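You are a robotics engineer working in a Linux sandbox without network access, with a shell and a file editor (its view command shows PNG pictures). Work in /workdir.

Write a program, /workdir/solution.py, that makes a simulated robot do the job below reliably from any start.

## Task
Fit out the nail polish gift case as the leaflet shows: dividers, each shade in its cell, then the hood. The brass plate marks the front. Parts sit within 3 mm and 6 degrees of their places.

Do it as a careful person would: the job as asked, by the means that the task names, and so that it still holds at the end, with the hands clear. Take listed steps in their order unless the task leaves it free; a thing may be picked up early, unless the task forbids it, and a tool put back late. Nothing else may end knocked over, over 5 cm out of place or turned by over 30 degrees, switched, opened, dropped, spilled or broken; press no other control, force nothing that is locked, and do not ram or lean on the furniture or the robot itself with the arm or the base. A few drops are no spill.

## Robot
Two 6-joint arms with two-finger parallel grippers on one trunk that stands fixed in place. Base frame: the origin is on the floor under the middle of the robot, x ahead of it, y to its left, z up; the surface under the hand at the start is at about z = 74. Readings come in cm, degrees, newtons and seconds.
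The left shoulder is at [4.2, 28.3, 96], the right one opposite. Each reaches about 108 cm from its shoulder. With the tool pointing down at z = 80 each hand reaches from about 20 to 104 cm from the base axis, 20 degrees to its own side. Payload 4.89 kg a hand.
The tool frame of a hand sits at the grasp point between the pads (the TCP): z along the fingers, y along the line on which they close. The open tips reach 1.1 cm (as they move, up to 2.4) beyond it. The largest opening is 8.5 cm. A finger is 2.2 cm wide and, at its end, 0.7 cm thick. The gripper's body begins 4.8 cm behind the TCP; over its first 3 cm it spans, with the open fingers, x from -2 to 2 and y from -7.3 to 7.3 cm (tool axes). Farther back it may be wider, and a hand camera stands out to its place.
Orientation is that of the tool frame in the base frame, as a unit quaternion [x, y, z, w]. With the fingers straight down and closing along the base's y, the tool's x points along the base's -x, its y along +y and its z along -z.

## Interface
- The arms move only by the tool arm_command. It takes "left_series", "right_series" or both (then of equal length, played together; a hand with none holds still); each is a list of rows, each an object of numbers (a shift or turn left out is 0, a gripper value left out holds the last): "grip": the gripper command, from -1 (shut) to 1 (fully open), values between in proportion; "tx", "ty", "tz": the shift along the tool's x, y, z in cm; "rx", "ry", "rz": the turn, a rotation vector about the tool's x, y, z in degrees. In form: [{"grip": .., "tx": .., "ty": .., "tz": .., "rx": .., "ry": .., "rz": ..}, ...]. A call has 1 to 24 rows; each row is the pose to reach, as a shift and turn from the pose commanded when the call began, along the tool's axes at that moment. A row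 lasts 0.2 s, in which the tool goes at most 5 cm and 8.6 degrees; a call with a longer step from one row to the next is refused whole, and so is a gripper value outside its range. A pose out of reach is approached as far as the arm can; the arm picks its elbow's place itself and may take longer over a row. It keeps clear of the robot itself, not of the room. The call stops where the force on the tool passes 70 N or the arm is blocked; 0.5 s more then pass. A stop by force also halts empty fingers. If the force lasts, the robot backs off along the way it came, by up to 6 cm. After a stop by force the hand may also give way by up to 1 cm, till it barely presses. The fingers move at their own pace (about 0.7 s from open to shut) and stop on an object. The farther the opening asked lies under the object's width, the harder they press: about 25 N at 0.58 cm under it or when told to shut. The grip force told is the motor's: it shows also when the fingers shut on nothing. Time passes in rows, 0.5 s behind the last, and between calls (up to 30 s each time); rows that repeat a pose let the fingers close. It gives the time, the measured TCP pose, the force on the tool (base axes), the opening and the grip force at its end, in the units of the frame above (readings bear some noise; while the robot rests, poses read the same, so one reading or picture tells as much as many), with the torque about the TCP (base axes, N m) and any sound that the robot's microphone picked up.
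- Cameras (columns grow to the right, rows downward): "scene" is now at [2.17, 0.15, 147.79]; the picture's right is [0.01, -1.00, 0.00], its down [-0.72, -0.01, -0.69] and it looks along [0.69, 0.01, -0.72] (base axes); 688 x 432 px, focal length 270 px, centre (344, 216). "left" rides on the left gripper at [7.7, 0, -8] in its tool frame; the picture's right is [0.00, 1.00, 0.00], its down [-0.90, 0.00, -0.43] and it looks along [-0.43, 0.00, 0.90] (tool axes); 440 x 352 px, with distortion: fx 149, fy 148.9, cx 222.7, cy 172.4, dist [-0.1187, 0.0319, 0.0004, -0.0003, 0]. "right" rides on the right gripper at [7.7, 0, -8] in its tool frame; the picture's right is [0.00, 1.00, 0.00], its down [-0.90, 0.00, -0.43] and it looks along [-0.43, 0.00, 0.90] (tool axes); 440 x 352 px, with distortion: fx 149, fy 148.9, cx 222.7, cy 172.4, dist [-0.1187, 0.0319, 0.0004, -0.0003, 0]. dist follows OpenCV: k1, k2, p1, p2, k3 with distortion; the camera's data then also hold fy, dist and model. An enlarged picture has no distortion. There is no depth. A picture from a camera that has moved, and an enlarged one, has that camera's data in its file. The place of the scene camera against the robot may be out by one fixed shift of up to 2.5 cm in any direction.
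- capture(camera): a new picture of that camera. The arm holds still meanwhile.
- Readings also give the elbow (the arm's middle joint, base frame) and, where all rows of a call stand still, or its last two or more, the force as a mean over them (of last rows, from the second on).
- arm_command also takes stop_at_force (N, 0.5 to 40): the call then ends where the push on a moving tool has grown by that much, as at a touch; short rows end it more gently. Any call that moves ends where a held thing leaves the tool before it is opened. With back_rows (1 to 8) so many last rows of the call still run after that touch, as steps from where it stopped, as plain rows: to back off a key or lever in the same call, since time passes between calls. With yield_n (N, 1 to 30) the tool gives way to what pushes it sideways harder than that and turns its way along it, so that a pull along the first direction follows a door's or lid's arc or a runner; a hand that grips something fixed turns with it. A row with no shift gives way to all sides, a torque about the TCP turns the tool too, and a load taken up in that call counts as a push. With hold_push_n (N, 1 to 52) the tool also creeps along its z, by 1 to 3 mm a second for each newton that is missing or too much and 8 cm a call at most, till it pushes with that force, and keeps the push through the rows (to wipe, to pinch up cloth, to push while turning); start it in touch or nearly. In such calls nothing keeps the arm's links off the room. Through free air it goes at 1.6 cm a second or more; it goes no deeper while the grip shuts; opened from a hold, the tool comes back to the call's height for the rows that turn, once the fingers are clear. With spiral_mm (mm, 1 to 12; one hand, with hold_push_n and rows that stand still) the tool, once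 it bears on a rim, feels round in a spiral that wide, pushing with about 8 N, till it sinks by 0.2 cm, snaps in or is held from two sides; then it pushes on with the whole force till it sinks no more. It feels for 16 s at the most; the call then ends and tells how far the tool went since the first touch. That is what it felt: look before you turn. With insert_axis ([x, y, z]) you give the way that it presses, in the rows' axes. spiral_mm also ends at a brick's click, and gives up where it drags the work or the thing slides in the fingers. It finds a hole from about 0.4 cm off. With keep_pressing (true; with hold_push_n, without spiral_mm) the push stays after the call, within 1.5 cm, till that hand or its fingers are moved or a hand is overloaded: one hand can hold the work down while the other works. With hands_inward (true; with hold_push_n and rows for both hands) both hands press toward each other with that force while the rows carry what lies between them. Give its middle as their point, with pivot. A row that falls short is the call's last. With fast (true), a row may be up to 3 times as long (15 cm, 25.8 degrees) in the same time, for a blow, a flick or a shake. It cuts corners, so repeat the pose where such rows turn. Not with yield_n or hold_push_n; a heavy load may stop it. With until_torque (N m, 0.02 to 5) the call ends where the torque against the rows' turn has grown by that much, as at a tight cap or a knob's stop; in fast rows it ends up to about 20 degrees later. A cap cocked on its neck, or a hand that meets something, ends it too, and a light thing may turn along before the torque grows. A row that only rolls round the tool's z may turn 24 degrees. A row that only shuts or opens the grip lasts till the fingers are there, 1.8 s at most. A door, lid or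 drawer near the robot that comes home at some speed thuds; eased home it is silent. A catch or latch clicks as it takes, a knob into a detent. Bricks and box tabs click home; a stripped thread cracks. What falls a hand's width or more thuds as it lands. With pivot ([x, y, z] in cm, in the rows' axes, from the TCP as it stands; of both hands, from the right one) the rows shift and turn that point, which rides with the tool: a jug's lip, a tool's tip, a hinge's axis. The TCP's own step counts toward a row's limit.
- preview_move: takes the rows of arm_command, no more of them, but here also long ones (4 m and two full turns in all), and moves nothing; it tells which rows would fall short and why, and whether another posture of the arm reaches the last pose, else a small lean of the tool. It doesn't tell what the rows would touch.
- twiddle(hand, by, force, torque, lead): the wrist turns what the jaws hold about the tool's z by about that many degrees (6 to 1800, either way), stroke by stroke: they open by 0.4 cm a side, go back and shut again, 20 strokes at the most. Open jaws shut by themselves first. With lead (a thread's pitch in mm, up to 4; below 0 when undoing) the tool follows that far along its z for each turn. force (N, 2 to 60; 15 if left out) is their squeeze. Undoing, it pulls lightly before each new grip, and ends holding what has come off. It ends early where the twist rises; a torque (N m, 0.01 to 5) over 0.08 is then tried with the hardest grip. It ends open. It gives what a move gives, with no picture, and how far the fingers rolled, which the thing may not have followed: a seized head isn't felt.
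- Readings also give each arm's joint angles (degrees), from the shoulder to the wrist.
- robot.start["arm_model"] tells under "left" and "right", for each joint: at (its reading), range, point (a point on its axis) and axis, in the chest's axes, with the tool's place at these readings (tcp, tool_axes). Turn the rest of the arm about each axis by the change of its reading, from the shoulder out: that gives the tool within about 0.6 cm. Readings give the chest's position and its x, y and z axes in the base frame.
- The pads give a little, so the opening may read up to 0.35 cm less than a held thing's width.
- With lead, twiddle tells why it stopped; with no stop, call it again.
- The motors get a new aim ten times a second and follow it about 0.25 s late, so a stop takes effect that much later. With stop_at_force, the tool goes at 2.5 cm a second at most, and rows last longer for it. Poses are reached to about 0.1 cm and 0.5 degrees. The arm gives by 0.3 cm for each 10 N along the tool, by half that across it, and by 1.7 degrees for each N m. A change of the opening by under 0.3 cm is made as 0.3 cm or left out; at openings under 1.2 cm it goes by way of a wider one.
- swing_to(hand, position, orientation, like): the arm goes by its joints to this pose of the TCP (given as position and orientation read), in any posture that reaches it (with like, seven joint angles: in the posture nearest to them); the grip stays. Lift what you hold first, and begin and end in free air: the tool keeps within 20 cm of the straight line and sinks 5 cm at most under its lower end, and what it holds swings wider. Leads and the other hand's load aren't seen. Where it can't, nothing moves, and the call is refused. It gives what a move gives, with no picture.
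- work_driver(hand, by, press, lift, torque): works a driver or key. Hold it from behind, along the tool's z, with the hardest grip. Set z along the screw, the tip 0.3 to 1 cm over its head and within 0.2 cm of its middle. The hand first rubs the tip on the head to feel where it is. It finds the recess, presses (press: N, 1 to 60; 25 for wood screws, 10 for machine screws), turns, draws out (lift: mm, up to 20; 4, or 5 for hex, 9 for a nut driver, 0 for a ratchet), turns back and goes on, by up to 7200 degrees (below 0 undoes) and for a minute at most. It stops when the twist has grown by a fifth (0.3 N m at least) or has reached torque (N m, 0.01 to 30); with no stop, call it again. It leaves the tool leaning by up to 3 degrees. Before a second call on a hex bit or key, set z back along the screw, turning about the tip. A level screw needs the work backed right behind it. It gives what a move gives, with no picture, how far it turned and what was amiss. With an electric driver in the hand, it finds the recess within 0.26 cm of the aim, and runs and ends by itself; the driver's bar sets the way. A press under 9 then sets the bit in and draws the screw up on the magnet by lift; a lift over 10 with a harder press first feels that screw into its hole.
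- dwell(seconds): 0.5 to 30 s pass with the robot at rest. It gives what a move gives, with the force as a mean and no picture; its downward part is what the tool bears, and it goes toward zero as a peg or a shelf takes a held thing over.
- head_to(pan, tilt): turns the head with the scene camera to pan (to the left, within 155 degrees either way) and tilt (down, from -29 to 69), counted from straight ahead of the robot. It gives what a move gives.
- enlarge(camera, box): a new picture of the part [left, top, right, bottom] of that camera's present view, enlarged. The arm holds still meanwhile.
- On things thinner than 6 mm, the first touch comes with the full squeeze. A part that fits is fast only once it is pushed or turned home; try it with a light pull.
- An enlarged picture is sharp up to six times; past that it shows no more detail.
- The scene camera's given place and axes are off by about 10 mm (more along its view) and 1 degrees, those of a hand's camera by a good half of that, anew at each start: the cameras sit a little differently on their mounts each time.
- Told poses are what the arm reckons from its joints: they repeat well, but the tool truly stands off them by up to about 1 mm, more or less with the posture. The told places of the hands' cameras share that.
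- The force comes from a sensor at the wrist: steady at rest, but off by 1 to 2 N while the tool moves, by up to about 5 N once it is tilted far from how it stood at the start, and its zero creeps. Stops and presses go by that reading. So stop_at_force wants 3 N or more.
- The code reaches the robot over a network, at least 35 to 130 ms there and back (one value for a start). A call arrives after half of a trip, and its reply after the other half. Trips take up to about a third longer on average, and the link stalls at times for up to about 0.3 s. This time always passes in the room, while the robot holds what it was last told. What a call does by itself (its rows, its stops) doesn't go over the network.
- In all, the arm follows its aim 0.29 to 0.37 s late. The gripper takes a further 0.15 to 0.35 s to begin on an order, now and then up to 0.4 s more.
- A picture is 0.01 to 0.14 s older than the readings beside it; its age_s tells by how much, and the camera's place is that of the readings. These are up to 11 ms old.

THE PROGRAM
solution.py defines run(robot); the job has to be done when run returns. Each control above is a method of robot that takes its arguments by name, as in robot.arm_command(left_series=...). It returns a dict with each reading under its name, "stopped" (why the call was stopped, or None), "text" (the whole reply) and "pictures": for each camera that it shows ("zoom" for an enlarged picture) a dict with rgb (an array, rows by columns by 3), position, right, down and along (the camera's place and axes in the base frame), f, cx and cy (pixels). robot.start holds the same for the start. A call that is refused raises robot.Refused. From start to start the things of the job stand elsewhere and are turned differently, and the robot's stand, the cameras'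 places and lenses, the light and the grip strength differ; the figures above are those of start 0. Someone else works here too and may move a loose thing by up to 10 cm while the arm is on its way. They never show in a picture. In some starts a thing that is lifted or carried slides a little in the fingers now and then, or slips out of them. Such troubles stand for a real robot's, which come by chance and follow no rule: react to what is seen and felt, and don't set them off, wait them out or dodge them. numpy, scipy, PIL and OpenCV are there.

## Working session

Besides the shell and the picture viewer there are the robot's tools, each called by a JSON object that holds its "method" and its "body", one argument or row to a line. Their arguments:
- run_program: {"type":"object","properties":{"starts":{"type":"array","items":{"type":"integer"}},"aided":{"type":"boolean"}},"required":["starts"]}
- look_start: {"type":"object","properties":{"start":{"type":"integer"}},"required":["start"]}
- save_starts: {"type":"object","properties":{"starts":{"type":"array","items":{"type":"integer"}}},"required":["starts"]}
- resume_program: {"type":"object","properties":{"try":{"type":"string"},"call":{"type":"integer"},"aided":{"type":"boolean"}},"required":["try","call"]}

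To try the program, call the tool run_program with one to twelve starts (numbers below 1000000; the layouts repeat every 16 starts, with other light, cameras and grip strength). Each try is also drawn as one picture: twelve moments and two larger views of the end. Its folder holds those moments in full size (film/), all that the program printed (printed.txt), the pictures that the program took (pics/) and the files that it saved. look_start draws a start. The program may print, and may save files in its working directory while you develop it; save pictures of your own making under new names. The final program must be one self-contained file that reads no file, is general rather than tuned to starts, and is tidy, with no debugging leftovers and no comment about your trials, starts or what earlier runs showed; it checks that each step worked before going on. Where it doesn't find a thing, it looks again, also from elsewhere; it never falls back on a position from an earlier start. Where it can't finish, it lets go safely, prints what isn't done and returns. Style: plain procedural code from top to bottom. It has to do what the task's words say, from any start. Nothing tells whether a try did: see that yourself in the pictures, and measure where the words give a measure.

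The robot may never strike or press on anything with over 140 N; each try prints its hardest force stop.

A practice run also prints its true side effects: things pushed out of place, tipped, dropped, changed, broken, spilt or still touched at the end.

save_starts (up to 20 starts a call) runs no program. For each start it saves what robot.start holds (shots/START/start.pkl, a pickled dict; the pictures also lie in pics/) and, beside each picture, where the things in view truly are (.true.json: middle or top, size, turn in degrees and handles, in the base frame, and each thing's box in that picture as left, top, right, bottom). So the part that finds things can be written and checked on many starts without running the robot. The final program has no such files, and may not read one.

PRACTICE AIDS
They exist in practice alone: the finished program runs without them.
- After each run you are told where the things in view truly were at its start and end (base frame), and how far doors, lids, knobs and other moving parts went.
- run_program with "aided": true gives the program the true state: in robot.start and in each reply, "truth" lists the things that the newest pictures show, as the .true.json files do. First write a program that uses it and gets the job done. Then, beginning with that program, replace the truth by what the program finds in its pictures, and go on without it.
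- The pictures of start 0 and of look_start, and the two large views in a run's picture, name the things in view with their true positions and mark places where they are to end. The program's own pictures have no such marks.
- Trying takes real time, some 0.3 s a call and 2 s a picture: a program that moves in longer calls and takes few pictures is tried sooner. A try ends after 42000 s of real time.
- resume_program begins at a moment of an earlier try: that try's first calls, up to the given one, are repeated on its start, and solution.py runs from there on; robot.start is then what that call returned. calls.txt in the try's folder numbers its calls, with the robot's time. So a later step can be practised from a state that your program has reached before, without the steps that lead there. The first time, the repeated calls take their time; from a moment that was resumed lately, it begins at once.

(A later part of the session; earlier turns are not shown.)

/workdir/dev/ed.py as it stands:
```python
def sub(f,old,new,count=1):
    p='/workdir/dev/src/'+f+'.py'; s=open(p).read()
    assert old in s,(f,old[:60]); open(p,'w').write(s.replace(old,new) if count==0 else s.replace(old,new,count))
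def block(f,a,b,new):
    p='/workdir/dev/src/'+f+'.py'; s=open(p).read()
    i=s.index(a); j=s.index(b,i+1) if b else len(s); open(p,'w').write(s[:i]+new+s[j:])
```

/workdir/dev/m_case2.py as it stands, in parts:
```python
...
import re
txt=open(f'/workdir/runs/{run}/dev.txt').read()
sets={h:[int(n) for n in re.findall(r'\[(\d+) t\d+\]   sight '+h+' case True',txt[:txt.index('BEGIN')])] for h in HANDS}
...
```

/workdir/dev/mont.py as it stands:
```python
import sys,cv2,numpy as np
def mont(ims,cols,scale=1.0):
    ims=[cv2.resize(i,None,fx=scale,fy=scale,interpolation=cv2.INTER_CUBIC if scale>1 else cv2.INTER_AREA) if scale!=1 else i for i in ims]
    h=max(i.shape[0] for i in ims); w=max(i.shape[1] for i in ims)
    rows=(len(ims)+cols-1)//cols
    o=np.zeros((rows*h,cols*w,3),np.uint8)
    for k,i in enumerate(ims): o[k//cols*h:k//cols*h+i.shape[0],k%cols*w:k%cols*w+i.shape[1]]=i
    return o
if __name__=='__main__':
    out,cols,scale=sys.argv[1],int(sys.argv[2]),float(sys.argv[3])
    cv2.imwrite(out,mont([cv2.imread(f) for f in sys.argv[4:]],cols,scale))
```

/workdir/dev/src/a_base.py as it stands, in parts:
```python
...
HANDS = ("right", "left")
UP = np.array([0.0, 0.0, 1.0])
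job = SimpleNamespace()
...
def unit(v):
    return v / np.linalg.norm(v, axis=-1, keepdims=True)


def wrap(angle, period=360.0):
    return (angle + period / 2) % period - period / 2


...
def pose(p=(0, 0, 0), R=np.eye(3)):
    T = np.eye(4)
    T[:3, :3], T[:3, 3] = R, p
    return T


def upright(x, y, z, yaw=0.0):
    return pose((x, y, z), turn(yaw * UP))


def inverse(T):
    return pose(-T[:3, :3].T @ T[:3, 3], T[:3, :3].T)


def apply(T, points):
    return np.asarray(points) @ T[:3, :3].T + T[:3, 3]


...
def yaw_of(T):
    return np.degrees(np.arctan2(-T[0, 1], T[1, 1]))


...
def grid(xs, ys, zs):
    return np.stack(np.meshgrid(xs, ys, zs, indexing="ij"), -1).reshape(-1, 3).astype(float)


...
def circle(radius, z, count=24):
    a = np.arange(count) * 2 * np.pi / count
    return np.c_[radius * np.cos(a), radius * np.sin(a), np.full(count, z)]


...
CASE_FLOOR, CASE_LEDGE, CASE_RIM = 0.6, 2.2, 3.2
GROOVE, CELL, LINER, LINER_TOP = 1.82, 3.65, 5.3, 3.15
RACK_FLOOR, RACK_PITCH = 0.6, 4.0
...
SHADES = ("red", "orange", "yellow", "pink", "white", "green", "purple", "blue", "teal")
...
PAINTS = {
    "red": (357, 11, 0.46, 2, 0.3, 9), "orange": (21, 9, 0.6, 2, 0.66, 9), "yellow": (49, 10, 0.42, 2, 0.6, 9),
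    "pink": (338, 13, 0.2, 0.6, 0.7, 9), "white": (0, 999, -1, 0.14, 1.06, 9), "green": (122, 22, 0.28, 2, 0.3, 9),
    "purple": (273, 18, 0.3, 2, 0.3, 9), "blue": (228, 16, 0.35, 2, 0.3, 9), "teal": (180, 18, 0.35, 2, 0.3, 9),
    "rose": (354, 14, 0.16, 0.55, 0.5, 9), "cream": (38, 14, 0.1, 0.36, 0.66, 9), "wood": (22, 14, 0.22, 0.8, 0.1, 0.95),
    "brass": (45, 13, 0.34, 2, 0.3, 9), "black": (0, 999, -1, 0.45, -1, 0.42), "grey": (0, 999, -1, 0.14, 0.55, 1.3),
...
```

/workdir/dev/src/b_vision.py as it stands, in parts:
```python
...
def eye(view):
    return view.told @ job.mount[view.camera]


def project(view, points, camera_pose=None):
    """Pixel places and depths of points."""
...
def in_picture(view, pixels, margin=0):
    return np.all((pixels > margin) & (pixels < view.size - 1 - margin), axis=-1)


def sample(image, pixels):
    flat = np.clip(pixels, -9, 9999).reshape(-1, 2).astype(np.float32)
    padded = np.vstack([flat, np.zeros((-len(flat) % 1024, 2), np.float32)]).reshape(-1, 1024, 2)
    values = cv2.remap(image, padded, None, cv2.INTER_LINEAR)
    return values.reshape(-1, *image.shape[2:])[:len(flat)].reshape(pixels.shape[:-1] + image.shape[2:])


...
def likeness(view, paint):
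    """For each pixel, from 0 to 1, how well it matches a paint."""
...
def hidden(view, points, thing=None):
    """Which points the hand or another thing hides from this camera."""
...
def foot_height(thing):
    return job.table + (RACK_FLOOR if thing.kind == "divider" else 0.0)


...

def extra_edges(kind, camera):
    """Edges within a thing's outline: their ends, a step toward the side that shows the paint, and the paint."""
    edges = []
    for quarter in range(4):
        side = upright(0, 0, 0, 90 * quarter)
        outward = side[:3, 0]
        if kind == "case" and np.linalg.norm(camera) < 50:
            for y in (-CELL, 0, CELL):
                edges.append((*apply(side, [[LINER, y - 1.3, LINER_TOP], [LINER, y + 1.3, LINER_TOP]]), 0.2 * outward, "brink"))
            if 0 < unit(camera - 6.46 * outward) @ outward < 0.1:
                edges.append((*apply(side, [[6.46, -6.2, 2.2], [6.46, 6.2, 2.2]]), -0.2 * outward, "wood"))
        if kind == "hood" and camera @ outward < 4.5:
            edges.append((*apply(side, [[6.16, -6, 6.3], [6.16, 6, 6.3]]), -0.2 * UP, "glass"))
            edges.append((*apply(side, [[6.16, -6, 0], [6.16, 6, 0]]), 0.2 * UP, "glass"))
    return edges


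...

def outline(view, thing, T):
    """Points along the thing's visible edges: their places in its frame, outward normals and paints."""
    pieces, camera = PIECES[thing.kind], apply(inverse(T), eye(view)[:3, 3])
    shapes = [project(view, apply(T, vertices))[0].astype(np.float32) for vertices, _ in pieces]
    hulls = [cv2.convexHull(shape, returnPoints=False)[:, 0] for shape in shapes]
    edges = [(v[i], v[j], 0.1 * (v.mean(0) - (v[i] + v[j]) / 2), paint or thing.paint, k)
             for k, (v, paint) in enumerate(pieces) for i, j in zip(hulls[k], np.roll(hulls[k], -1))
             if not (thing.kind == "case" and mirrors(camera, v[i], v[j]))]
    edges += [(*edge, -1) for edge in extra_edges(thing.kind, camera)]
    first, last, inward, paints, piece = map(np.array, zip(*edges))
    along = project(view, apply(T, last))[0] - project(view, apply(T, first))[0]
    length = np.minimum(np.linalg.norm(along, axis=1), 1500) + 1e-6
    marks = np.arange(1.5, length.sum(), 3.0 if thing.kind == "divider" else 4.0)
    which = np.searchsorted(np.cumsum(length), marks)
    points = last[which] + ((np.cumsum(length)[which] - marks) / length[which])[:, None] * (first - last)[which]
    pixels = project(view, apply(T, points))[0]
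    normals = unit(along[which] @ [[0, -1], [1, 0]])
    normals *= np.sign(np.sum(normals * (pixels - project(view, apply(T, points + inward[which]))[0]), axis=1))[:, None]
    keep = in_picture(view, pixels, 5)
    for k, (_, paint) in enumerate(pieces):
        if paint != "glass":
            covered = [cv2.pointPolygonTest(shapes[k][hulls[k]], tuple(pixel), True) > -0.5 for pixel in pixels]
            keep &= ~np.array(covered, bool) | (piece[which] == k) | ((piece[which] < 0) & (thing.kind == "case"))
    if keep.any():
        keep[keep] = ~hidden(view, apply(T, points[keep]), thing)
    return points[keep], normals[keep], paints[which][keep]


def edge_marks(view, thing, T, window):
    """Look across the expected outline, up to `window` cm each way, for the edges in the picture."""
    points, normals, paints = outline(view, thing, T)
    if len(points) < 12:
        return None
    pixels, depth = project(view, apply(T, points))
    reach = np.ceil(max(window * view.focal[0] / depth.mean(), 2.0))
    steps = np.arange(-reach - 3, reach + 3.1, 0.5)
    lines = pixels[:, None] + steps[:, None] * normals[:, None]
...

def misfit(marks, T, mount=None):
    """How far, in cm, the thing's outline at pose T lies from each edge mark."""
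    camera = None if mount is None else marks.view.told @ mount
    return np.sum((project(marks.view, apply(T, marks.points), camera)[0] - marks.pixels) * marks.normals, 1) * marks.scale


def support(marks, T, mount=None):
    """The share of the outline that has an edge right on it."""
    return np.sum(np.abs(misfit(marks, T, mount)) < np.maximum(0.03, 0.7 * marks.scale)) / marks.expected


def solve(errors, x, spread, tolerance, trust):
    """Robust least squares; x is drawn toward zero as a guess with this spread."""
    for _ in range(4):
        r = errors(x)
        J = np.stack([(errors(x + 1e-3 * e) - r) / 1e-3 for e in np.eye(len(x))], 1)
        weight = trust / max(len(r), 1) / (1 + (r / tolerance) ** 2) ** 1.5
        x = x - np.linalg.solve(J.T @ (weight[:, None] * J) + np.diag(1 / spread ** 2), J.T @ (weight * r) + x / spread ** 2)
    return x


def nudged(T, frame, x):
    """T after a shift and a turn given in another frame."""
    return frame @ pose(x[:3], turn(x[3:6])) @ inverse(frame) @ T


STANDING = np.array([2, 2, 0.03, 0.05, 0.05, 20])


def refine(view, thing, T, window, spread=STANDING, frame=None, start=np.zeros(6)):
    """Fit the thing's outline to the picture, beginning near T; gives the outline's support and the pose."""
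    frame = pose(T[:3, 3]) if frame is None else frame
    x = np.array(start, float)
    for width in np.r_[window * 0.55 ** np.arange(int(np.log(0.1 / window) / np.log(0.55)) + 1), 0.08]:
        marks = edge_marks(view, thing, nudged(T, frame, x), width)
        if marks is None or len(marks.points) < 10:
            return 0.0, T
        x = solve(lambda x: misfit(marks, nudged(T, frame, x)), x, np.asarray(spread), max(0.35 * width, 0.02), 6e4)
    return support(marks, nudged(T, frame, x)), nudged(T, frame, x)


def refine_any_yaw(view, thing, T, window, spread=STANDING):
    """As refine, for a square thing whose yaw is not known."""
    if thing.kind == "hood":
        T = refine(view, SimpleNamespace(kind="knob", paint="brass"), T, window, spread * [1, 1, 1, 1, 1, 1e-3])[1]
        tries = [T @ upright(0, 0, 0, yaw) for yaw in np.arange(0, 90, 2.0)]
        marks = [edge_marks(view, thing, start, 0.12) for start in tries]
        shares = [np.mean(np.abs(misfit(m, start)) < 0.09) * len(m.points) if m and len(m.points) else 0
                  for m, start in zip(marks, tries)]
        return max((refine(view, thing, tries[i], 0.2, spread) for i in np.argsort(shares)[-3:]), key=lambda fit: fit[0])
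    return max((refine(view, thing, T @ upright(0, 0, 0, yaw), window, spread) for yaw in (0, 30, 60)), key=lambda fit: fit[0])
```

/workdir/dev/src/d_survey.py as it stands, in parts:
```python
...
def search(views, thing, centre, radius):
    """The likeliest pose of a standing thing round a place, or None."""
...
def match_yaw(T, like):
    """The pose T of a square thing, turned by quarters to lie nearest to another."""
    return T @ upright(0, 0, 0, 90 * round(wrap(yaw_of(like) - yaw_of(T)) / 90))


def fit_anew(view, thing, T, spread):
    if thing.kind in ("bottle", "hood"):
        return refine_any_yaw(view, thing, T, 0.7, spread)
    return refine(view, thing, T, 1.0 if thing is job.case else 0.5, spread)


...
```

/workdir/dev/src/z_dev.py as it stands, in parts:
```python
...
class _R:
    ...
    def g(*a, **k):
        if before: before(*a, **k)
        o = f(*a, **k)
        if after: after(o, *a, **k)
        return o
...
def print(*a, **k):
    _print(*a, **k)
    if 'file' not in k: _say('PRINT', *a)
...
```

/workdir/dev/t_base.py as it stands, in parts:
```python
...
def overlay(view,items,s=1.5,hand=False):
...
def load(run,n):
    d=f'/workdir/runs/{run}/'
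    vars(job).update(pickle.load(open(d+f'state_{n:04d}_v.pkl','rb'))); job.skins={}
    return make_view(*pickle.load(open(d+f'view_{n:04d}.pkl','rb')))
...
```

View /workdir/dev/a.png

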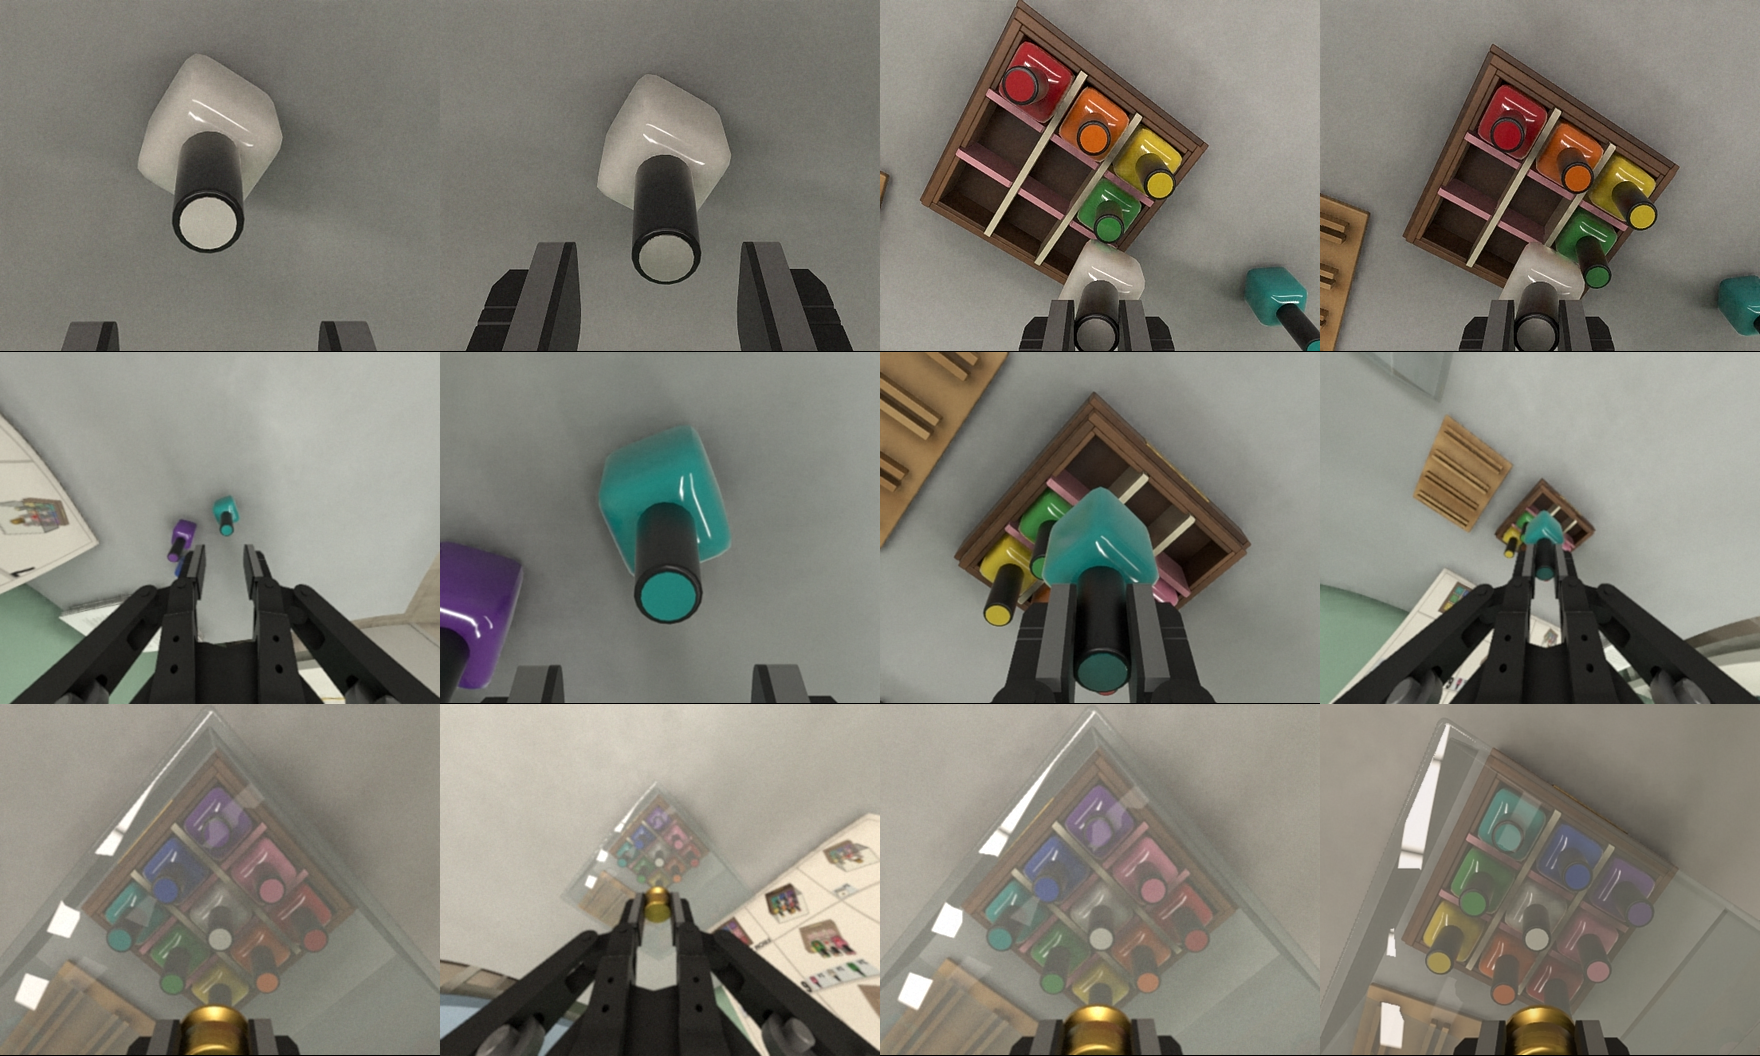

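```bash
cd /workdir/dev
cat > m_edges.py <<'E'
from t_base import *
import re
rows=[]
for s in (1,2,3):
    run=f'009_start{s}'; txt=open(f'/workdir/runs/{run}/dev.txt').read()
    mt={h:re.search(r'MOUNT '+h+r'.*case \[(.*?)\] yaw (\S+)',txt).groups() for h in HANDS}
    ns=sorted({int(n) for n in re.findall(r'refine case v(\d+)',txt[txt.index('BEGIN'):txt.index('BEGIN hood')])})
    for n in ns:
        v=load(run,n); T=upright(*map(float,mt[v.camera][0].split()),float(mt[v.camera][1])); T=match_yaw(T,job.case.T); job.case.T=T
        cam=apply(inverse(T),eye(v)[:3,3])
        for q in range(4):
            S=T@upright(0,0,0,90*q); c=apply(inverse(S),eye(v)[:3,3])
            for nm,x,z in (('foot',6.46,0),('ledge',6.46,2.2),('lipfoot',6.08,2.2),('lip',6.08,3.16),('seam',5.58,3.17),('brink',5.3,3.15)):
                ys=np.r_[np.linspace(-4.9,-2.4,5),np.linspace(-1.2,1.2,5),np.linspace(2.4,4.9,5)]; P=apply(S,np.c_[0*ys+x,ys,0*ys+z])
                f=unit(c-[x,0,z])[0]
                if nm in('foot','lipfoot') and f<0: continue
                if nm=='ledge' and f<-.33: continue
                px,d=project(v,P); ok=in_picture(v,px,8)&~hidden(v,P,job.case)
                if ok.sum()<4: continue
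                px=px[ok]; t=unit(px[-1]-px[0]); nn=t@[[0,-1],[1,0]]; nn*=np.sign(nn@(project(v,apply(S,[[x+.1,0,z]]))[0]-project(v,apply(S,[[x,0,z]]))[0])[0])
                sc=d[ok].mean()/v.focal[0]; st=np.arange(-.13,.131,.01)
                def pr(o): return np.mean([sample(v.rgb,px[:,None]+(st/sc+o)[:,None]*nn+k*t) for k in(-2,0,2)],0)
                if nm=='seam': g=(np.minimum(pr(2).mean(2),pr(-2).mean(2))-pr(0).mean(2))
                else: g=np.linalg.norm(pr(.5)-pr(-.5),axis=2)
                rows.append((nm,f,np.median(st[g.argmax(1)]),np.median(g.max(1)),np.median((pr(2)-pr(-2)).mean(2)[:,13])))
for nm in ('foot','ledge','lipfoot','lip','seam','brink'):
    print(nm)
    for a,b in ((-1,-.33),(-.33,-.15),(-.15,0),(0,.06),(.06,.12),(.12,.2),(.2,.3),(.3,1)):
        r=np.array([x[2:] for x in rows if x[0]==nm and a<x[1]<=b])
        if len(r)>2: print(f'  {a:5}..{b:4} n{len(r):3} off {np.median(r[:,0]):.3f} good {np.mean(abs(r[:,0]-np.median(r[:,0]))<.045):.2f} str',np.percentile(r[:,1],[10,50]).round(3),'step',np.percentile(r[:,2],[10,50,90]))
E
python3 m_edges.py; python3 - <<'E'
from t_base import *
for run,n in (('009_start1',319),('009_start3',311)):
    import glob,os
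    n=[k for k in [int(os.path.basename(f)[5:9]) for f in sorted(glob.glob(f'/workdir/runs/{run}/view_*'))] if k>=n][0]
    v=load(run,n)
    for nm,r,z in (('lip',5.8,3.2),('out',7.2,2.2)):
        P=apply(job.case.T,np.vstack([grid([-r,r],[-4,0,4],[z]),grid([-4,0,4],[-r,r],[z])])); c=sample(v.rgb,project(v,P)[0]); print(nm,np.percentile(c,[20,50,80],axis=0).round(2).tolist())
    print('dark',np.percentile(v.rgb.reshape(-1,3),[0.5,3],axis=0).round(2).tolist())
E
```

```text
foot
      0..0.06 n 11 off -0.060 good 0.45 str [0.1  0.17] step [-0.01  0.06  0.21]
   0.06..0.12 n 20 off -0.005 good 0.95 str [0.1  0.13] step [0.09 0.14 0.19]
   0.12.. 0.2 n  8 off 0.010 good 0.88 str [0.13 0.2 ] step [0.07 0.23 0.27]
    0.2.. 0.3 n  3 off -0.010 good 1.00 str [0.2  0.22] step [0.26 0.29 0.3 ]
ledge
  -0.33..-0.15 n 79 off -0.000 good 0.92 str [0.2  0.25] step [0.21 0.29 0.34]
  -0.15..   0 n 54 off 0.020 good 0.81 str [0.16 0.22] step [0.13 0.24 0.29]
      0..0.06 n  9 off 0.020 good 0.89 str [0.1  0.13] step [0.08 0.15 0.23]
   0.06..0.12 n 20 off 0.045 good 0.65 str [0.05 0.11] step [0.02 0.13 0.17]
   0.12.. 0.2 n  9 off 0.050 good 0.78 str [0.05 0.07] step [0.01 0.08 0.1 ]
    0.2.. 0.3 n  4 off 0.005 good 0.75 str [0.04 0.05] step [-0.04 -0.02  0.04]
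lipfoot
      0..0.06 n  4 off -0.030 good 0.75 str [0.15 0.17] step [-0.25 -0.14 -0.1 ]
   0.06..0.12 n 18 off -0.005 good 0.72 str [0.09 0.12] step [-0.18 -0.1  -0.06]
   0.12.. 0.2 n 14 off -0.025 good 0.71 str [0.09 0.1 ] step [-0.11 -0.05  0.01]
    0.2.. 0.3 n  6 off 0.040 good 0.67 str [0.08 0.08] step [-0.02  0.04  0.05]
lip
     -1..-0.33 n101 off 0.010 good 0.90 str [0.14 0.22] step [0.17 0.27 0.36]
  -0.33..-0.15 n 79 off 0.070 good 0.39 str [0.09 0.2 ] step [-0.2  -0.03  0.22]
  -0.15..   0 n 55 off -0.030 good 0.85 str [0.07 0.16] step [-0.23 -0.15 -0.03]
      0..0.06 n  4 off 0.015 good 0.75 str [0.15 0.17] step [-0.24 -0.2  -0.17]
   0.06..0.12 n 14 off 0.085 good 0.64 str [0.11 0.13] step [-0.26 -0.18 -0.08]
   0.12.. 0.2 n 18 off -0.010 good 0.56 str [0.08 0.1 ] step [-0.22 -0.16 -0.08]
    0.2.. 0.3 n  6 off -0.020 good 1.00 str [0.11 0.13] step [-0.18 -0.15 -0.13]
seam
     -1..-0.33 n 75 off 0.010 good 0.85 str [0.01 0.05] step [-0.07 -0.    0.05]
  -0.33..-0.15 n 77 off -0.000 good 0.86 str [0.06 0.09] step [-0.06  0.01  0.07]
  -0.15..   0 n 39 off -0.000 good 0.90 str [0.05 0.12] step [-0.09  0.01  0.07]
      0..0.06 n 21 off -0.000 good 0.86 str [0.1  0.14] step [-0.09  0.01  0.07]
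   0.06..0.12 n 12 off -0.020 good 0.75 str [0.05 0.08] step [-0.06  0.05  0.12]
   0.12.. 0.2 n 23 off -0.020 good 0.96 str [0.04 0.07] step [0.02 0.04 0.08]
    0.2.. 0.3 n  6 off -0.000 good 1.00 str [0.07 0.08] step [0.   0.02 0.03]
brink
     -1..-0.33 n 77 off 0.010 good 0.94 str [0.19 0.26] step [0.25 0.34 0.47]
  -0.33..-0.15 n 59 off -0.000 good 0.95 str [0.17 0.22] step [0.22 0.3  0.43]
  -0.15..   0 n 36 off -0.000 good 0.89 str [0.17 0.24] step [0.19 0.3  0.49]
      0..0.06 n 27 off -0.020 good 0.85 str [0.21 0.28] step [0.24 0.4  0.52]
   0.06..0.12 n 10 off -0.000 good 0.70 str [0.15 0.18] step [0.16 0.21 0.24]
   0.12.. 0.2 n 22 off -0.020 good 0.95 str [0.15 0.19] step [0.14 0.23 0.35]
    0.2.. 0.3 n  7 off -0.000 good 0.86 str [0.13 0.18] step [0.14 0.23 0.34]
    0.3..   1 n  3 off -0.020 good 1.00 str [0.16 0.17] step [0.2  0.2  0.23]
lip [[0.69, 0.69, 0.64], [0.72, 0.72, 0.67], [0.8, 0.76, 0.72]]
out [[0.75, 0.77, 0.76], [0.8, 0.81, 0.81], [0.82, 0.83, 0.84]]
dark [[0.08, 0.08, 0.07], [0.14, 0.14, 0.13]]
lip [[0.77, 0.75, 0.69], [0.84, 0.77, 0.74], [0.95, 0.85, 0.8]]
out [[0.84, 0.82, 0.8], [0.93, 0.93, 0.93], [0.98, 0.98, 0.95]]
dark [[0.26, 0.24, 0.18], [0.69, 0.64, 0.59]]
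```

```bash
cd /workdir/dev && python3 - <<'E'
from ed import *
block('b_vision','def extra_edges','def outline','''def inner_edges(kind, camera):
    """Edges within a thing's outline: their ends, a step toward the side that shows the paint, and the paint."""
    if kind == "bottle":
        disc = circle(CAP_DISC, 7.46, 12) if camera[2] > 9 else []
        return [(a, b, -0.2 * a * [1, 1, 0], "disc") for a, b in zip(disc, np.roll(disc, 1, 0))]
    edges = []
    for quarter in range(4):
        side = upright(0, 0, 0, 90 * quarter)
        outward = side[:3, 0]
        if kind == "case" and np.linalg.norm(camera) < 50:
            for y in (-CELL, 0, CELL):
                edges.append((*apply(side, [[5.3, y - 1.3, 3.15], [5.3, y + 1.3, 3.15]]), 0.2 * outward, "brink"))
                edges.append((*apply(side, [[5.58, y - 1.3, 3.17], [5.58, y + 1.3, 3.17]]), 0.2 * outward, "seam"))
            if 0 < unit(camera - 6.46 * outward) @ outward < 0.1:
                edges.append((*apply(side, [[6.46, -6.2, 2.2], [6.46, 6.2, 2.2]]), -0.2 * outward, "wood"))
        if kind == "hood" and camera @ outward < 4.5:
            edges.append((*apply(side, [[6.16, -6, 6.3], [6.16, 6, 6.3]]), -0.2 * UP, "glass"))
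            edges.append((*apply(side, [[6.16, -6, 0], [6.16, 6, 0]]), 0.2 * UP, "glass"))
    return edges


def mirrors(camera, a, b):
    """Whether an edge bounds a wall of the case that is seen at so flat an angle that it mirrors the table."""
    walls = [axis for axis in (0, 1) if a[axis] == b[axis] and min(a[2], b[2]) < 2]
    return any(0 < unit(camera - (a + b) / 2)[axis] * np.sign(a[axis]) < 0.07 for axis in walls)


''')
sub('b_vision','extra_edges(','inner_edges(')
sub('b_vision','((piece[which] < 0) & (thing.kind == "case"))','((piece[which] < 0) & (thing.kind != "hood"))')
sub('a_base','GROOVE, CELL, LINER, LINER_TOP = 1.82, 3.65, 5.3, 3.15','GROOVE, CELL, CAP_DISC = 1.82, 3.65, 0.6')
block('b_vision','def edge_marks','def misfit','''def edge_scores(view, thing, paint, lines, rgb):
    """Along lines across an edge: how sharply the picture changes, and how well that suits the edge's paint."""
    light = rgb.mean(2)
    strength = np.linalg.norm(rgb[:, 7:-5] - rgb[:, 5:-7], axis=2)
    if paint == "glass":
        strength = np.maximum(light[:, 7:-5] - light[:, 5:-7], 0)
        return strength, 3 * np.minimum(strength, np.clip(light[:, 10:-2] - light[:, 2:-10], 0, 0.06))
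    match = sample(likeness(view, paint if paint in PAINTS else thing.paint), lines)
    inside, outside = np.maximum(match[:, :-12], match[:, 3:-9]), match[:, 12:]
    if paint == "seam":
        strength = np.maximum(np.minimum(light[:, 2:-10], light[:, 10:-2]) - light[:, 6:-6], 0)
        return strength, 1.5 * strength * inside
    if paint == "brink":
        outside = outside * np.clip(4 * light[:, 12:] / (light[:, :-12] + 0.01) - 2.8, 0, 1)
    if paint == "disc":
        inside = outside = np.clip(4 * rgb[:, 10:-2].max(2) / (rgb[:, 2:-10].max(2) + 0.01) - 2, 0, 1)
        inside = 1 - inside
    return strength, strength * (0.1 + inside) * (1.1 - outside)


def edge_marks(view, thing, T, window):
    """Look across the expected outline, up to `window` cm each way, for the edges in the picture."""
    points, normals, paints = outline(view, thing, T)
    if len(points) < 12:
        return None
    pixels, depth = project(view, apply(T, points))
    reach = np.ceil(max(window * view.focal[0] / depth.mean(), 2.0))
    steps = np.arange(-reach - 3, reach + 3.1, 0.5)
    lines = pixels[:, None] + steps[:, None] * normals[:, None]
    tangents = (normals @ [[0, 1], [-1, 0]])[:, None]
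    rgb = np.mean([sample(view.rgb, lines + side * tangents) for side in (-2, 0, 2)], axis=0)
    strength, score = np.zeros((2, len(points), len(steps) - 12), np.float32)
    for paint in set(paints):
        rows = paints == paint
        strength[rows], score[rows] = edge_scores(view, thing, paint, lines[rows], rgb[rows])
    rows, last = np.arange(len(points)), score.shape[1] - 2
    k = np.clip((score * (1 - 0.5 * (steps[6:-6] / reach) ** 2)).argmax(1), 1, last)
    for _ in range(3):
        k = np.clip(k + (strength[rows, k + 1] > strength[rows, k]) - (strength[rows, k - 1] > strength[rows, k]), 1, last)
    before, peak, after = strength[rows, k - 1], strength[rows, k], strength[rows, k + 1]
    k = k + np.clip(0.5 * (before - after) / np.minimum(before - 2 * peak + after, -1e-9), -1, 1)
    found = score.max(1) > 0.018
    if found.sum() < 10:
        return None
    return SimpleNamespace(view=view, points=points[found], normals=normals[found], expected=len(points),
                           pixels=(pixels + (k / 2 - reach)[:, None] * normals)[found], scale=depth[found] / view.focal[0],
                           votes=np.clip((score[found] - 0.015) / 0.07, 0, 1), column=k[found])


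''')
block('b_vision','def support','def nudged','''def support(marks, T, mount=None):
    """The share of the outline that has an edge right on it."""
    return np.sum(np.abs(misfit(marks, T, mount)) < np.maximum(0.04, 0.8 * marks.scale)) / marks.expected


def slopes(errors, x):
    r = errors(x)
    return r, np.stack([(errors(x + 1e-3 * e) - r) / 1e-3 for e in np.eye(len(x))], 1)


def solve(errors, x, spread, tolerance, trust):
    """Robust least squares; x is drawn toward zero as a guess with this spread."""
    for _ in range(4):
        r, J = slopes(errors, x)
        weight = trust / len(r) / (1 + (r / tolerance) ** 2) ** 1.5
        x = x - np.linalg.solve(J.T @ (weight[:, None] * J) + np.diag(1 / spread ** 2), J.T @ (weight * r) + x / spread ** 2)
    return x


def vote(marks, errors, x, spread, window):
    """Among many changes of x, ever closer round the best ones, the one that lays the outline on most edges."""
    r, J = slopes(errors, x)
    scatter = np.minimum(spread, 0.5 * window / (np.percentile(np.abs(J), 90, axis=0) + 1e-6))
    chance = np.random.default_rng(0)
    best = np.zeros((1, 6))
    for level in (1.0, 0.4, 0.2, 0.1, 0.05):
        trials = np.vstack([best, chance.choice(best, 700) + chance.normal(size=(700, 6)) * scatter * level])
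        pooled = cv2.dilate(marks.votes, np.ones((1, 2 * int(0.5 * level * window / marks.scale.mean()) + 1), np.uint8))
        columns = np.clip(marks.column + 2 * (r + trials @ J.T) / marks.scale + 0.5, 0, pooled.shape[1] - 1).astype(int)
        total = pooled[np.arange(len(r)), columns].mean(1) - 0.004 * np.sum(((x + trials) / spread) ** 2, axis=1)
        best = trials[np.argsort(-total)[:40]]
    return x + best[0]


''')
block('b_vision','def refine(',None,'''def refine(view, thing, T, window, spread=STANDING, frame=None, start=np.zeros(6)):
    """Fit the thing's outline to the picture, beginning near T; gives the outline's support and the pose."""
    frame = pose(T[:3, 3]) if frame is None else frame
    x, spread = np.array(start, float), np.asarray(spread, float)
    for width in (window, 0.45 * window, 0.11, 0.08):
        marks = edge_marks(view, thing, nudged(T, frame, x), width)
        if marks is None:
            return 0.0, T

        def errors(x):
            return misfit(marks, nudged(T, frame, x))

        x = vote(marks, errors, x, spread, width) if width > 0.11 else solve(errors, x, spread, 0.3 * width, 6e4)
    return support(marks, nudged(T, frame, x)), nudged(T, frame, x)


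def best_fit(fits):
    return max(fits, key=lambda fit: fit[0])


def refine_any_yaw(view, thing, T, window, spread=STANDING):
    """As refine, for a square thing whose yaw is not known."""
    if thing.kind == "hood":
        T = refine(view, SimpleNamespace(kind="knob", paint="brass"), T, window, spread * [1, 1, 1, 1, 1, 1e-3])[1]
        return best_fit(refine(view, thing, T @ upright(0, 0, 0, yaw), 0.7, np.minimum(spread, [0.1, 0.1, 9, 9, 9, 20]),
                               pose(T[:3, 3])) for yaw in range(0, 90, 9))
    return best_fit(refine(view, thing, T @ upright(0, 0, 0, yaw), window, spread) for yaw in (0, 30, 60))
''')
E
cat > bench.py <<'E'
from t_base import *
import re,json,os
def truth(s):
    T={}
    for t in json.load(open(glob.glob(f'/workdir/shots/{s%16}/pics/*scene*.true.json')[0])): T.setdefault(t['name'].replace(' bottle','').replace('clear ','').replace('gift ',''),[]).append(t)
    return T
rng=np.random.default_rng(1)
def show(k,R):
    R=np.array(R); print(k,len(R),'share',np.percentile(R[:,0],[0,10,50]),'xy',np.percentile(R[:,1],[50,90,100]).round(3),'yaw',np.percentile(R[:,2],[50,90,100]),'s',R[:,3].mean().round(2))
if __name__=='__main__':
  res={};bad=[]
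  for run in sys.argv[2:]:
    s=int(run.split('start')[1]); txt=open(f'/workdir/runs/{run}/dev.txt').read(); TT=truth(s)
    mt={h:re.search(r'MOUNT '+h+r'.*case \[(.*?)\] yaw (\S+)',txt).groups() for h in HANDS}
    body=txt[txt.index('BEGIN'):]
    for nm,n in sorted(set(re.findall(r'refine (.*?) v(\d+)',body)),key=lambda a:int(a[1])):
        if nm=='knob' or not any(k in nm for k in sys.argv[1].split(',')): continue
        v=load(run,int(n)); th=job.things[nm]
        if th.hand or job.hood.hand: continue
        t0=time.time()
        if nm=='case':
            T=match_yaw(upright(*map(float,mt[v.camera][0].split()),float(mt[v.camera][1])),job.case.T); job.case.T=T
            q,P=refine(v,th,T@upright(*rng.uniform(-.5,.5,2),0,rng.uniform(-3,3)),1.0,[2,2,.06,.1,.1,20])
        else:
            key=nm if th.kind!='divider' else nm.split(' ',1)[1]
            t=min(TT[key],key=lambda t:np.linalg.norm(np.array(t['centre'])[:2]-th.T[:2,3])); T=upright(*t['centre'][:2],foot_height(th),t['yaw'])
            G=search([v],th,T[:3,3],2.4)
            q,P=fit_anew(v,th,G,STANDING) if G is not None else (0,T)
        r=(q,np.linalg.norm((P-T)[:2,3]),abs(wrap(yaw_of(P)-yaw_of(T),90)),time.time()-t0); res.setdefault(th.kind,[]).append(r)
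        bad.append((q-r[1]*2-r[2]/10,run,n,nm,np.array(r),overlay(v,[(th,P)],1.3)))
  for k,R in res.items(): show(k,R)
  bad.sort(key=lambda b:b[0])
  for b in bad[:6]: print(b[1:5])
  cv2.imwrite('/workdir/dev/a.png',mont([b[5][:460,:572] for b in bad[:6]],3))
E
python3 bench.py case,polish,divider,hood 009_start1 009_start2 009_start3
```

```text
Traceback (most recent call last):
  File "/workdir/dev/bench.py", line 13, in <module>
    s=int(run.split('start')[1]); txt=open(f'/workdir/runs/{run}/dev.txt').read(); TT=truth(s)
                                                                                      ~~~~~^^^
  File "/workdir/dev/bench.py", line 5, in truth
    for t in json.load(open(glob.glob(f'/workdir/shots/{s%16}/pics/*scene*.true.json')[0])): T.setdefault(t['name'].replace(' bottle','').replace('clear ','').replace('gift ',''),[]).append(t)
                                                                                                          ~^^^^^^^^
TypeError: string indices must be integers, not 'str'
```

View /workdir/dev/a.png

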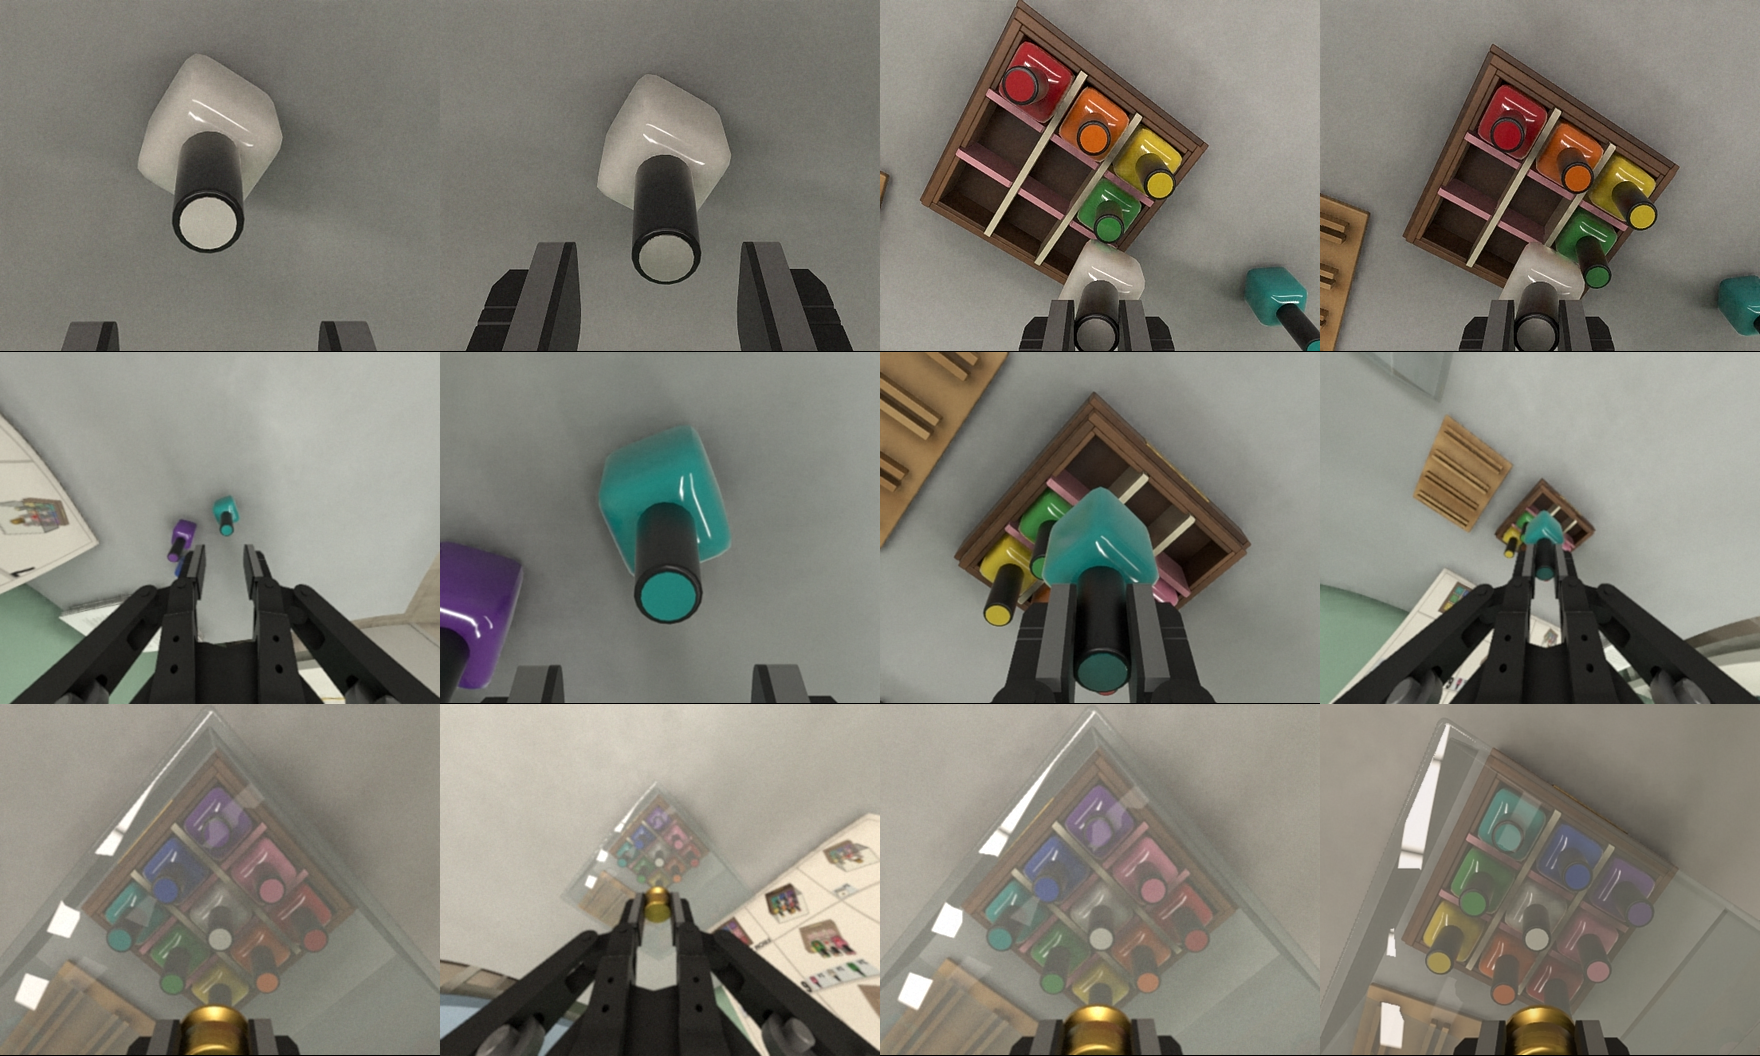

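```bash
cd /workdir/dev && sed -i "s/true.json')\[0\])): T/true.json')[0]))['things']: T/" bench.py && python3 bench.py case,polish,divider,hood 009_start1 009_start2 009_start3
```

```text
divider 26 share [0.94 0.97 0.98] xy [0.05 0.09 0.19] yaw [0.09 0.24 0.3 ] s 0.08
case 81 share [0.75 0.86 0.93] xy [0.03 0.06 0.09] yaw [0.06 0.15 0.24] s 0.15
bottle 63 share [0.   0.53 0.61] xy [0.07 0.1  0.13] yaw [1.59 5.65 7.68] s 0.16
hood 6 share [0.81 0.81 0.82] xy [0.08 0.09 0.09] yaw [0.43 0.5  0.5 ] s 0.8
('009_start3', '290', 'purple polish', array([0.61, 0.08, 7.2 , 0.17]))
('009_start1', '165', 'red polish', array([0.56, 0.07, 5.99, 0.19]))
('009_start2', '189', 'green polish', array([0.64, 0.02, 7.68, 0.16]))
('009_start3', '288', 'purple polish', array([0.6 , 0.07, 6.08, 0.18]))
('009_start2', '170', 'red polish', array([0.56, 0.07, 5.31, 0.2 ]))
('009_start1', '167', 'red polish', array([0.56, 0.07, 5.17, 0.2 ]))
```

View /workdir/dev/a.png

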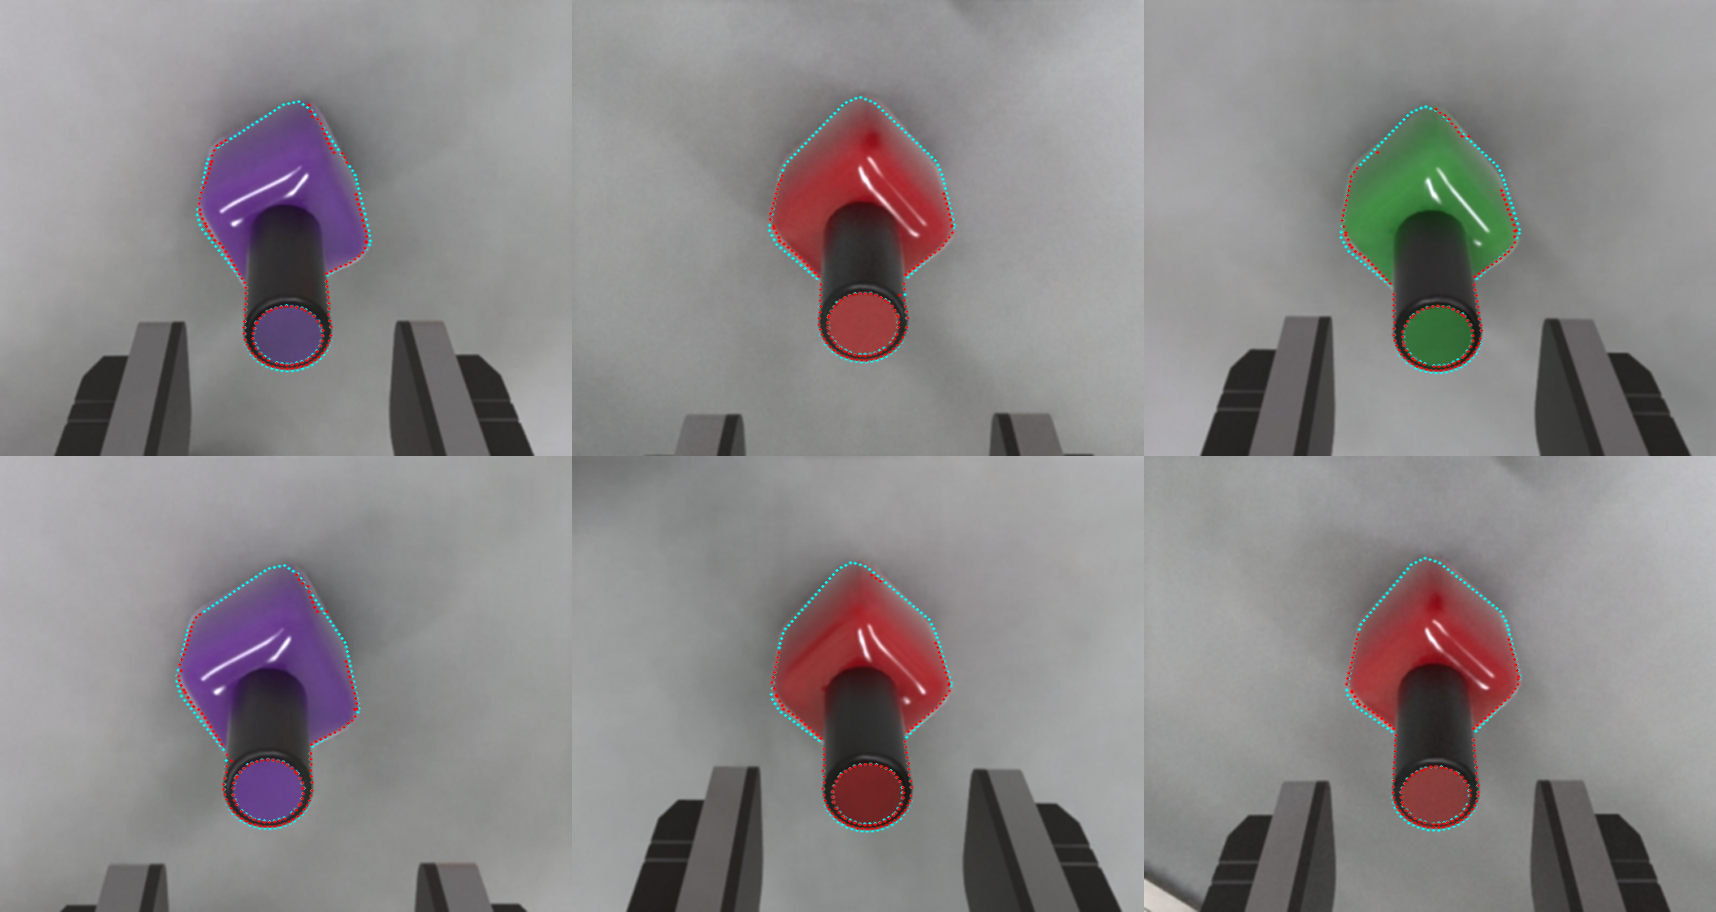

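```bash
cd /workdir/dev && cat > m_bot.py <<'E'
from bench import *
D=[]
for run in ('009_start0','009_start1','009_start2','009_start3'):
    s=int(run.split('start')[1]); txt=open(f'/workdir/runs/{run}/dev.txt').read(); TT=truth(s)
    for nm,n in sorted(set(re.findall(r'refine (\w+ polish) v(\d+)',txt))):
        v=load(run,int(n)); th=job.things[nm]
        if th.hand or v.dist.any(): continue
        t=TT[nm][0]; T=upright(*t['centre'][:2],foot_height(th),t['yaw'])
        q,P=refine(v,th,T,.3,[.2,.2,.03,.05,.05,.3]); m=edge_marks(v,th,P,.2)
        if m is None: print('none',run,n,nm); continue
        e=misfit(m,P); r=np.linalg.norm(m.points[:,:2],axis=1); z=m.points[:,2]
        D+=[(SHADES.index(th.paint),*a) for a in zip(z,r,e,m.votes.max(1))]
D=np.array(D)
for nm,z0,z1,r0,r1 in (('foot',-1,.2,1,9),('vert lo',.2,1.7,1,9),('vert hi',1.7,3.28,1,9),('shoulder flat',3.28,3.3,1,1.7),('shoulder corner',3.28,3.3,1.7,9),('slope',3.3,3.73,1,9),('top',3.73,3.75,1,9),('cap side',3.79,7.45,.7,1),('cap top',7.45,8,.7,1),('disc',7.45,8,0,.65)):
    d=D[(D[:,1]>z0)&(D[:,1]<=z1)&(D[:,2]>r0)&(D[:,2]<=r1)]
    if len(d): print(nm,len(d),np.percentile(d[:,3],[10,25,50,75,90]).round(3),'vote',d[:,4].mean().round(2),[round(np.median(d[d[:,0]==k,3]),2).item() if (d[:,0]==k).any() else None for k in range(9)])
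E
python3 m_bot.py
```

```text
foot 1955 [-0.02 -0.01  0.06  0.14  0.2 ] vote 0.55 [0.19, -0.0, 0.06, -0.01, -0.0, 0.08, 0.12, 0.1, 0.09]
vert lo 597 [-0.01 -0.    0.02  0.05  0.11] vote 0.74 [0.04, 0.05, -0.0, -0.01, -0.0, 0.05, 0.04, 0.04, 0.03]
vert hi 689 [-0.01 -0.01  0.    0.02  0.03] vote 0.96 [0.01, 0.01, -0.0, -0.01, -0.01, 0.01, 0.01, 0.01, 0.0]
shoulder flat 1458 [-0.01 -0.01  0.05  0.07  0.08] vote 0.97 [0.07, 0.05, 0.0, -0.01, -0.01, 0.07, 0.08, 0.06, 0.06]
shoulder corner 1154 [-0.01 -0.    0.03  0.07  0.09] vote 0.98 [0.07, 0.05, 0.01, -0.01, -0.0, 0.07, 0.06, 0.06, 0.06]
slope 22 [-0.01  0.    0.03  0.06  0.08] vote 1.0 [None, None, 0.02, -0.01, -0.01, 0.06, None, 0.03, None]
top 6 [-0.01 -0.01  0.02  0.05  0.07] vote 1.0 [None, None, None, -0.02, -0.01, 0.07, None, 0.02, None]
cap side 782 [-0.01 -0.    0.    0.01  0.03] vote 0.96 [0.0, 0.01, 0.0, 0.0, -0.0, -0.0, -0.0, 0.0, 0.0]
cap top 1873 [-0.01  0.    0.01  0.03  0.04] vote 0.99 [0.03, 0.01, 0.01, 0.0, 0.0, 0.03, 0.02, 0.02, 0.02]
disc 3052 [-0.04 -0.02 -0.01  0.01  0.02] vote 0.99 [-0.0, -0.0, 0.0, -0.0, -0.01, -0.0, -0.01, -0.01, -0.01]
```

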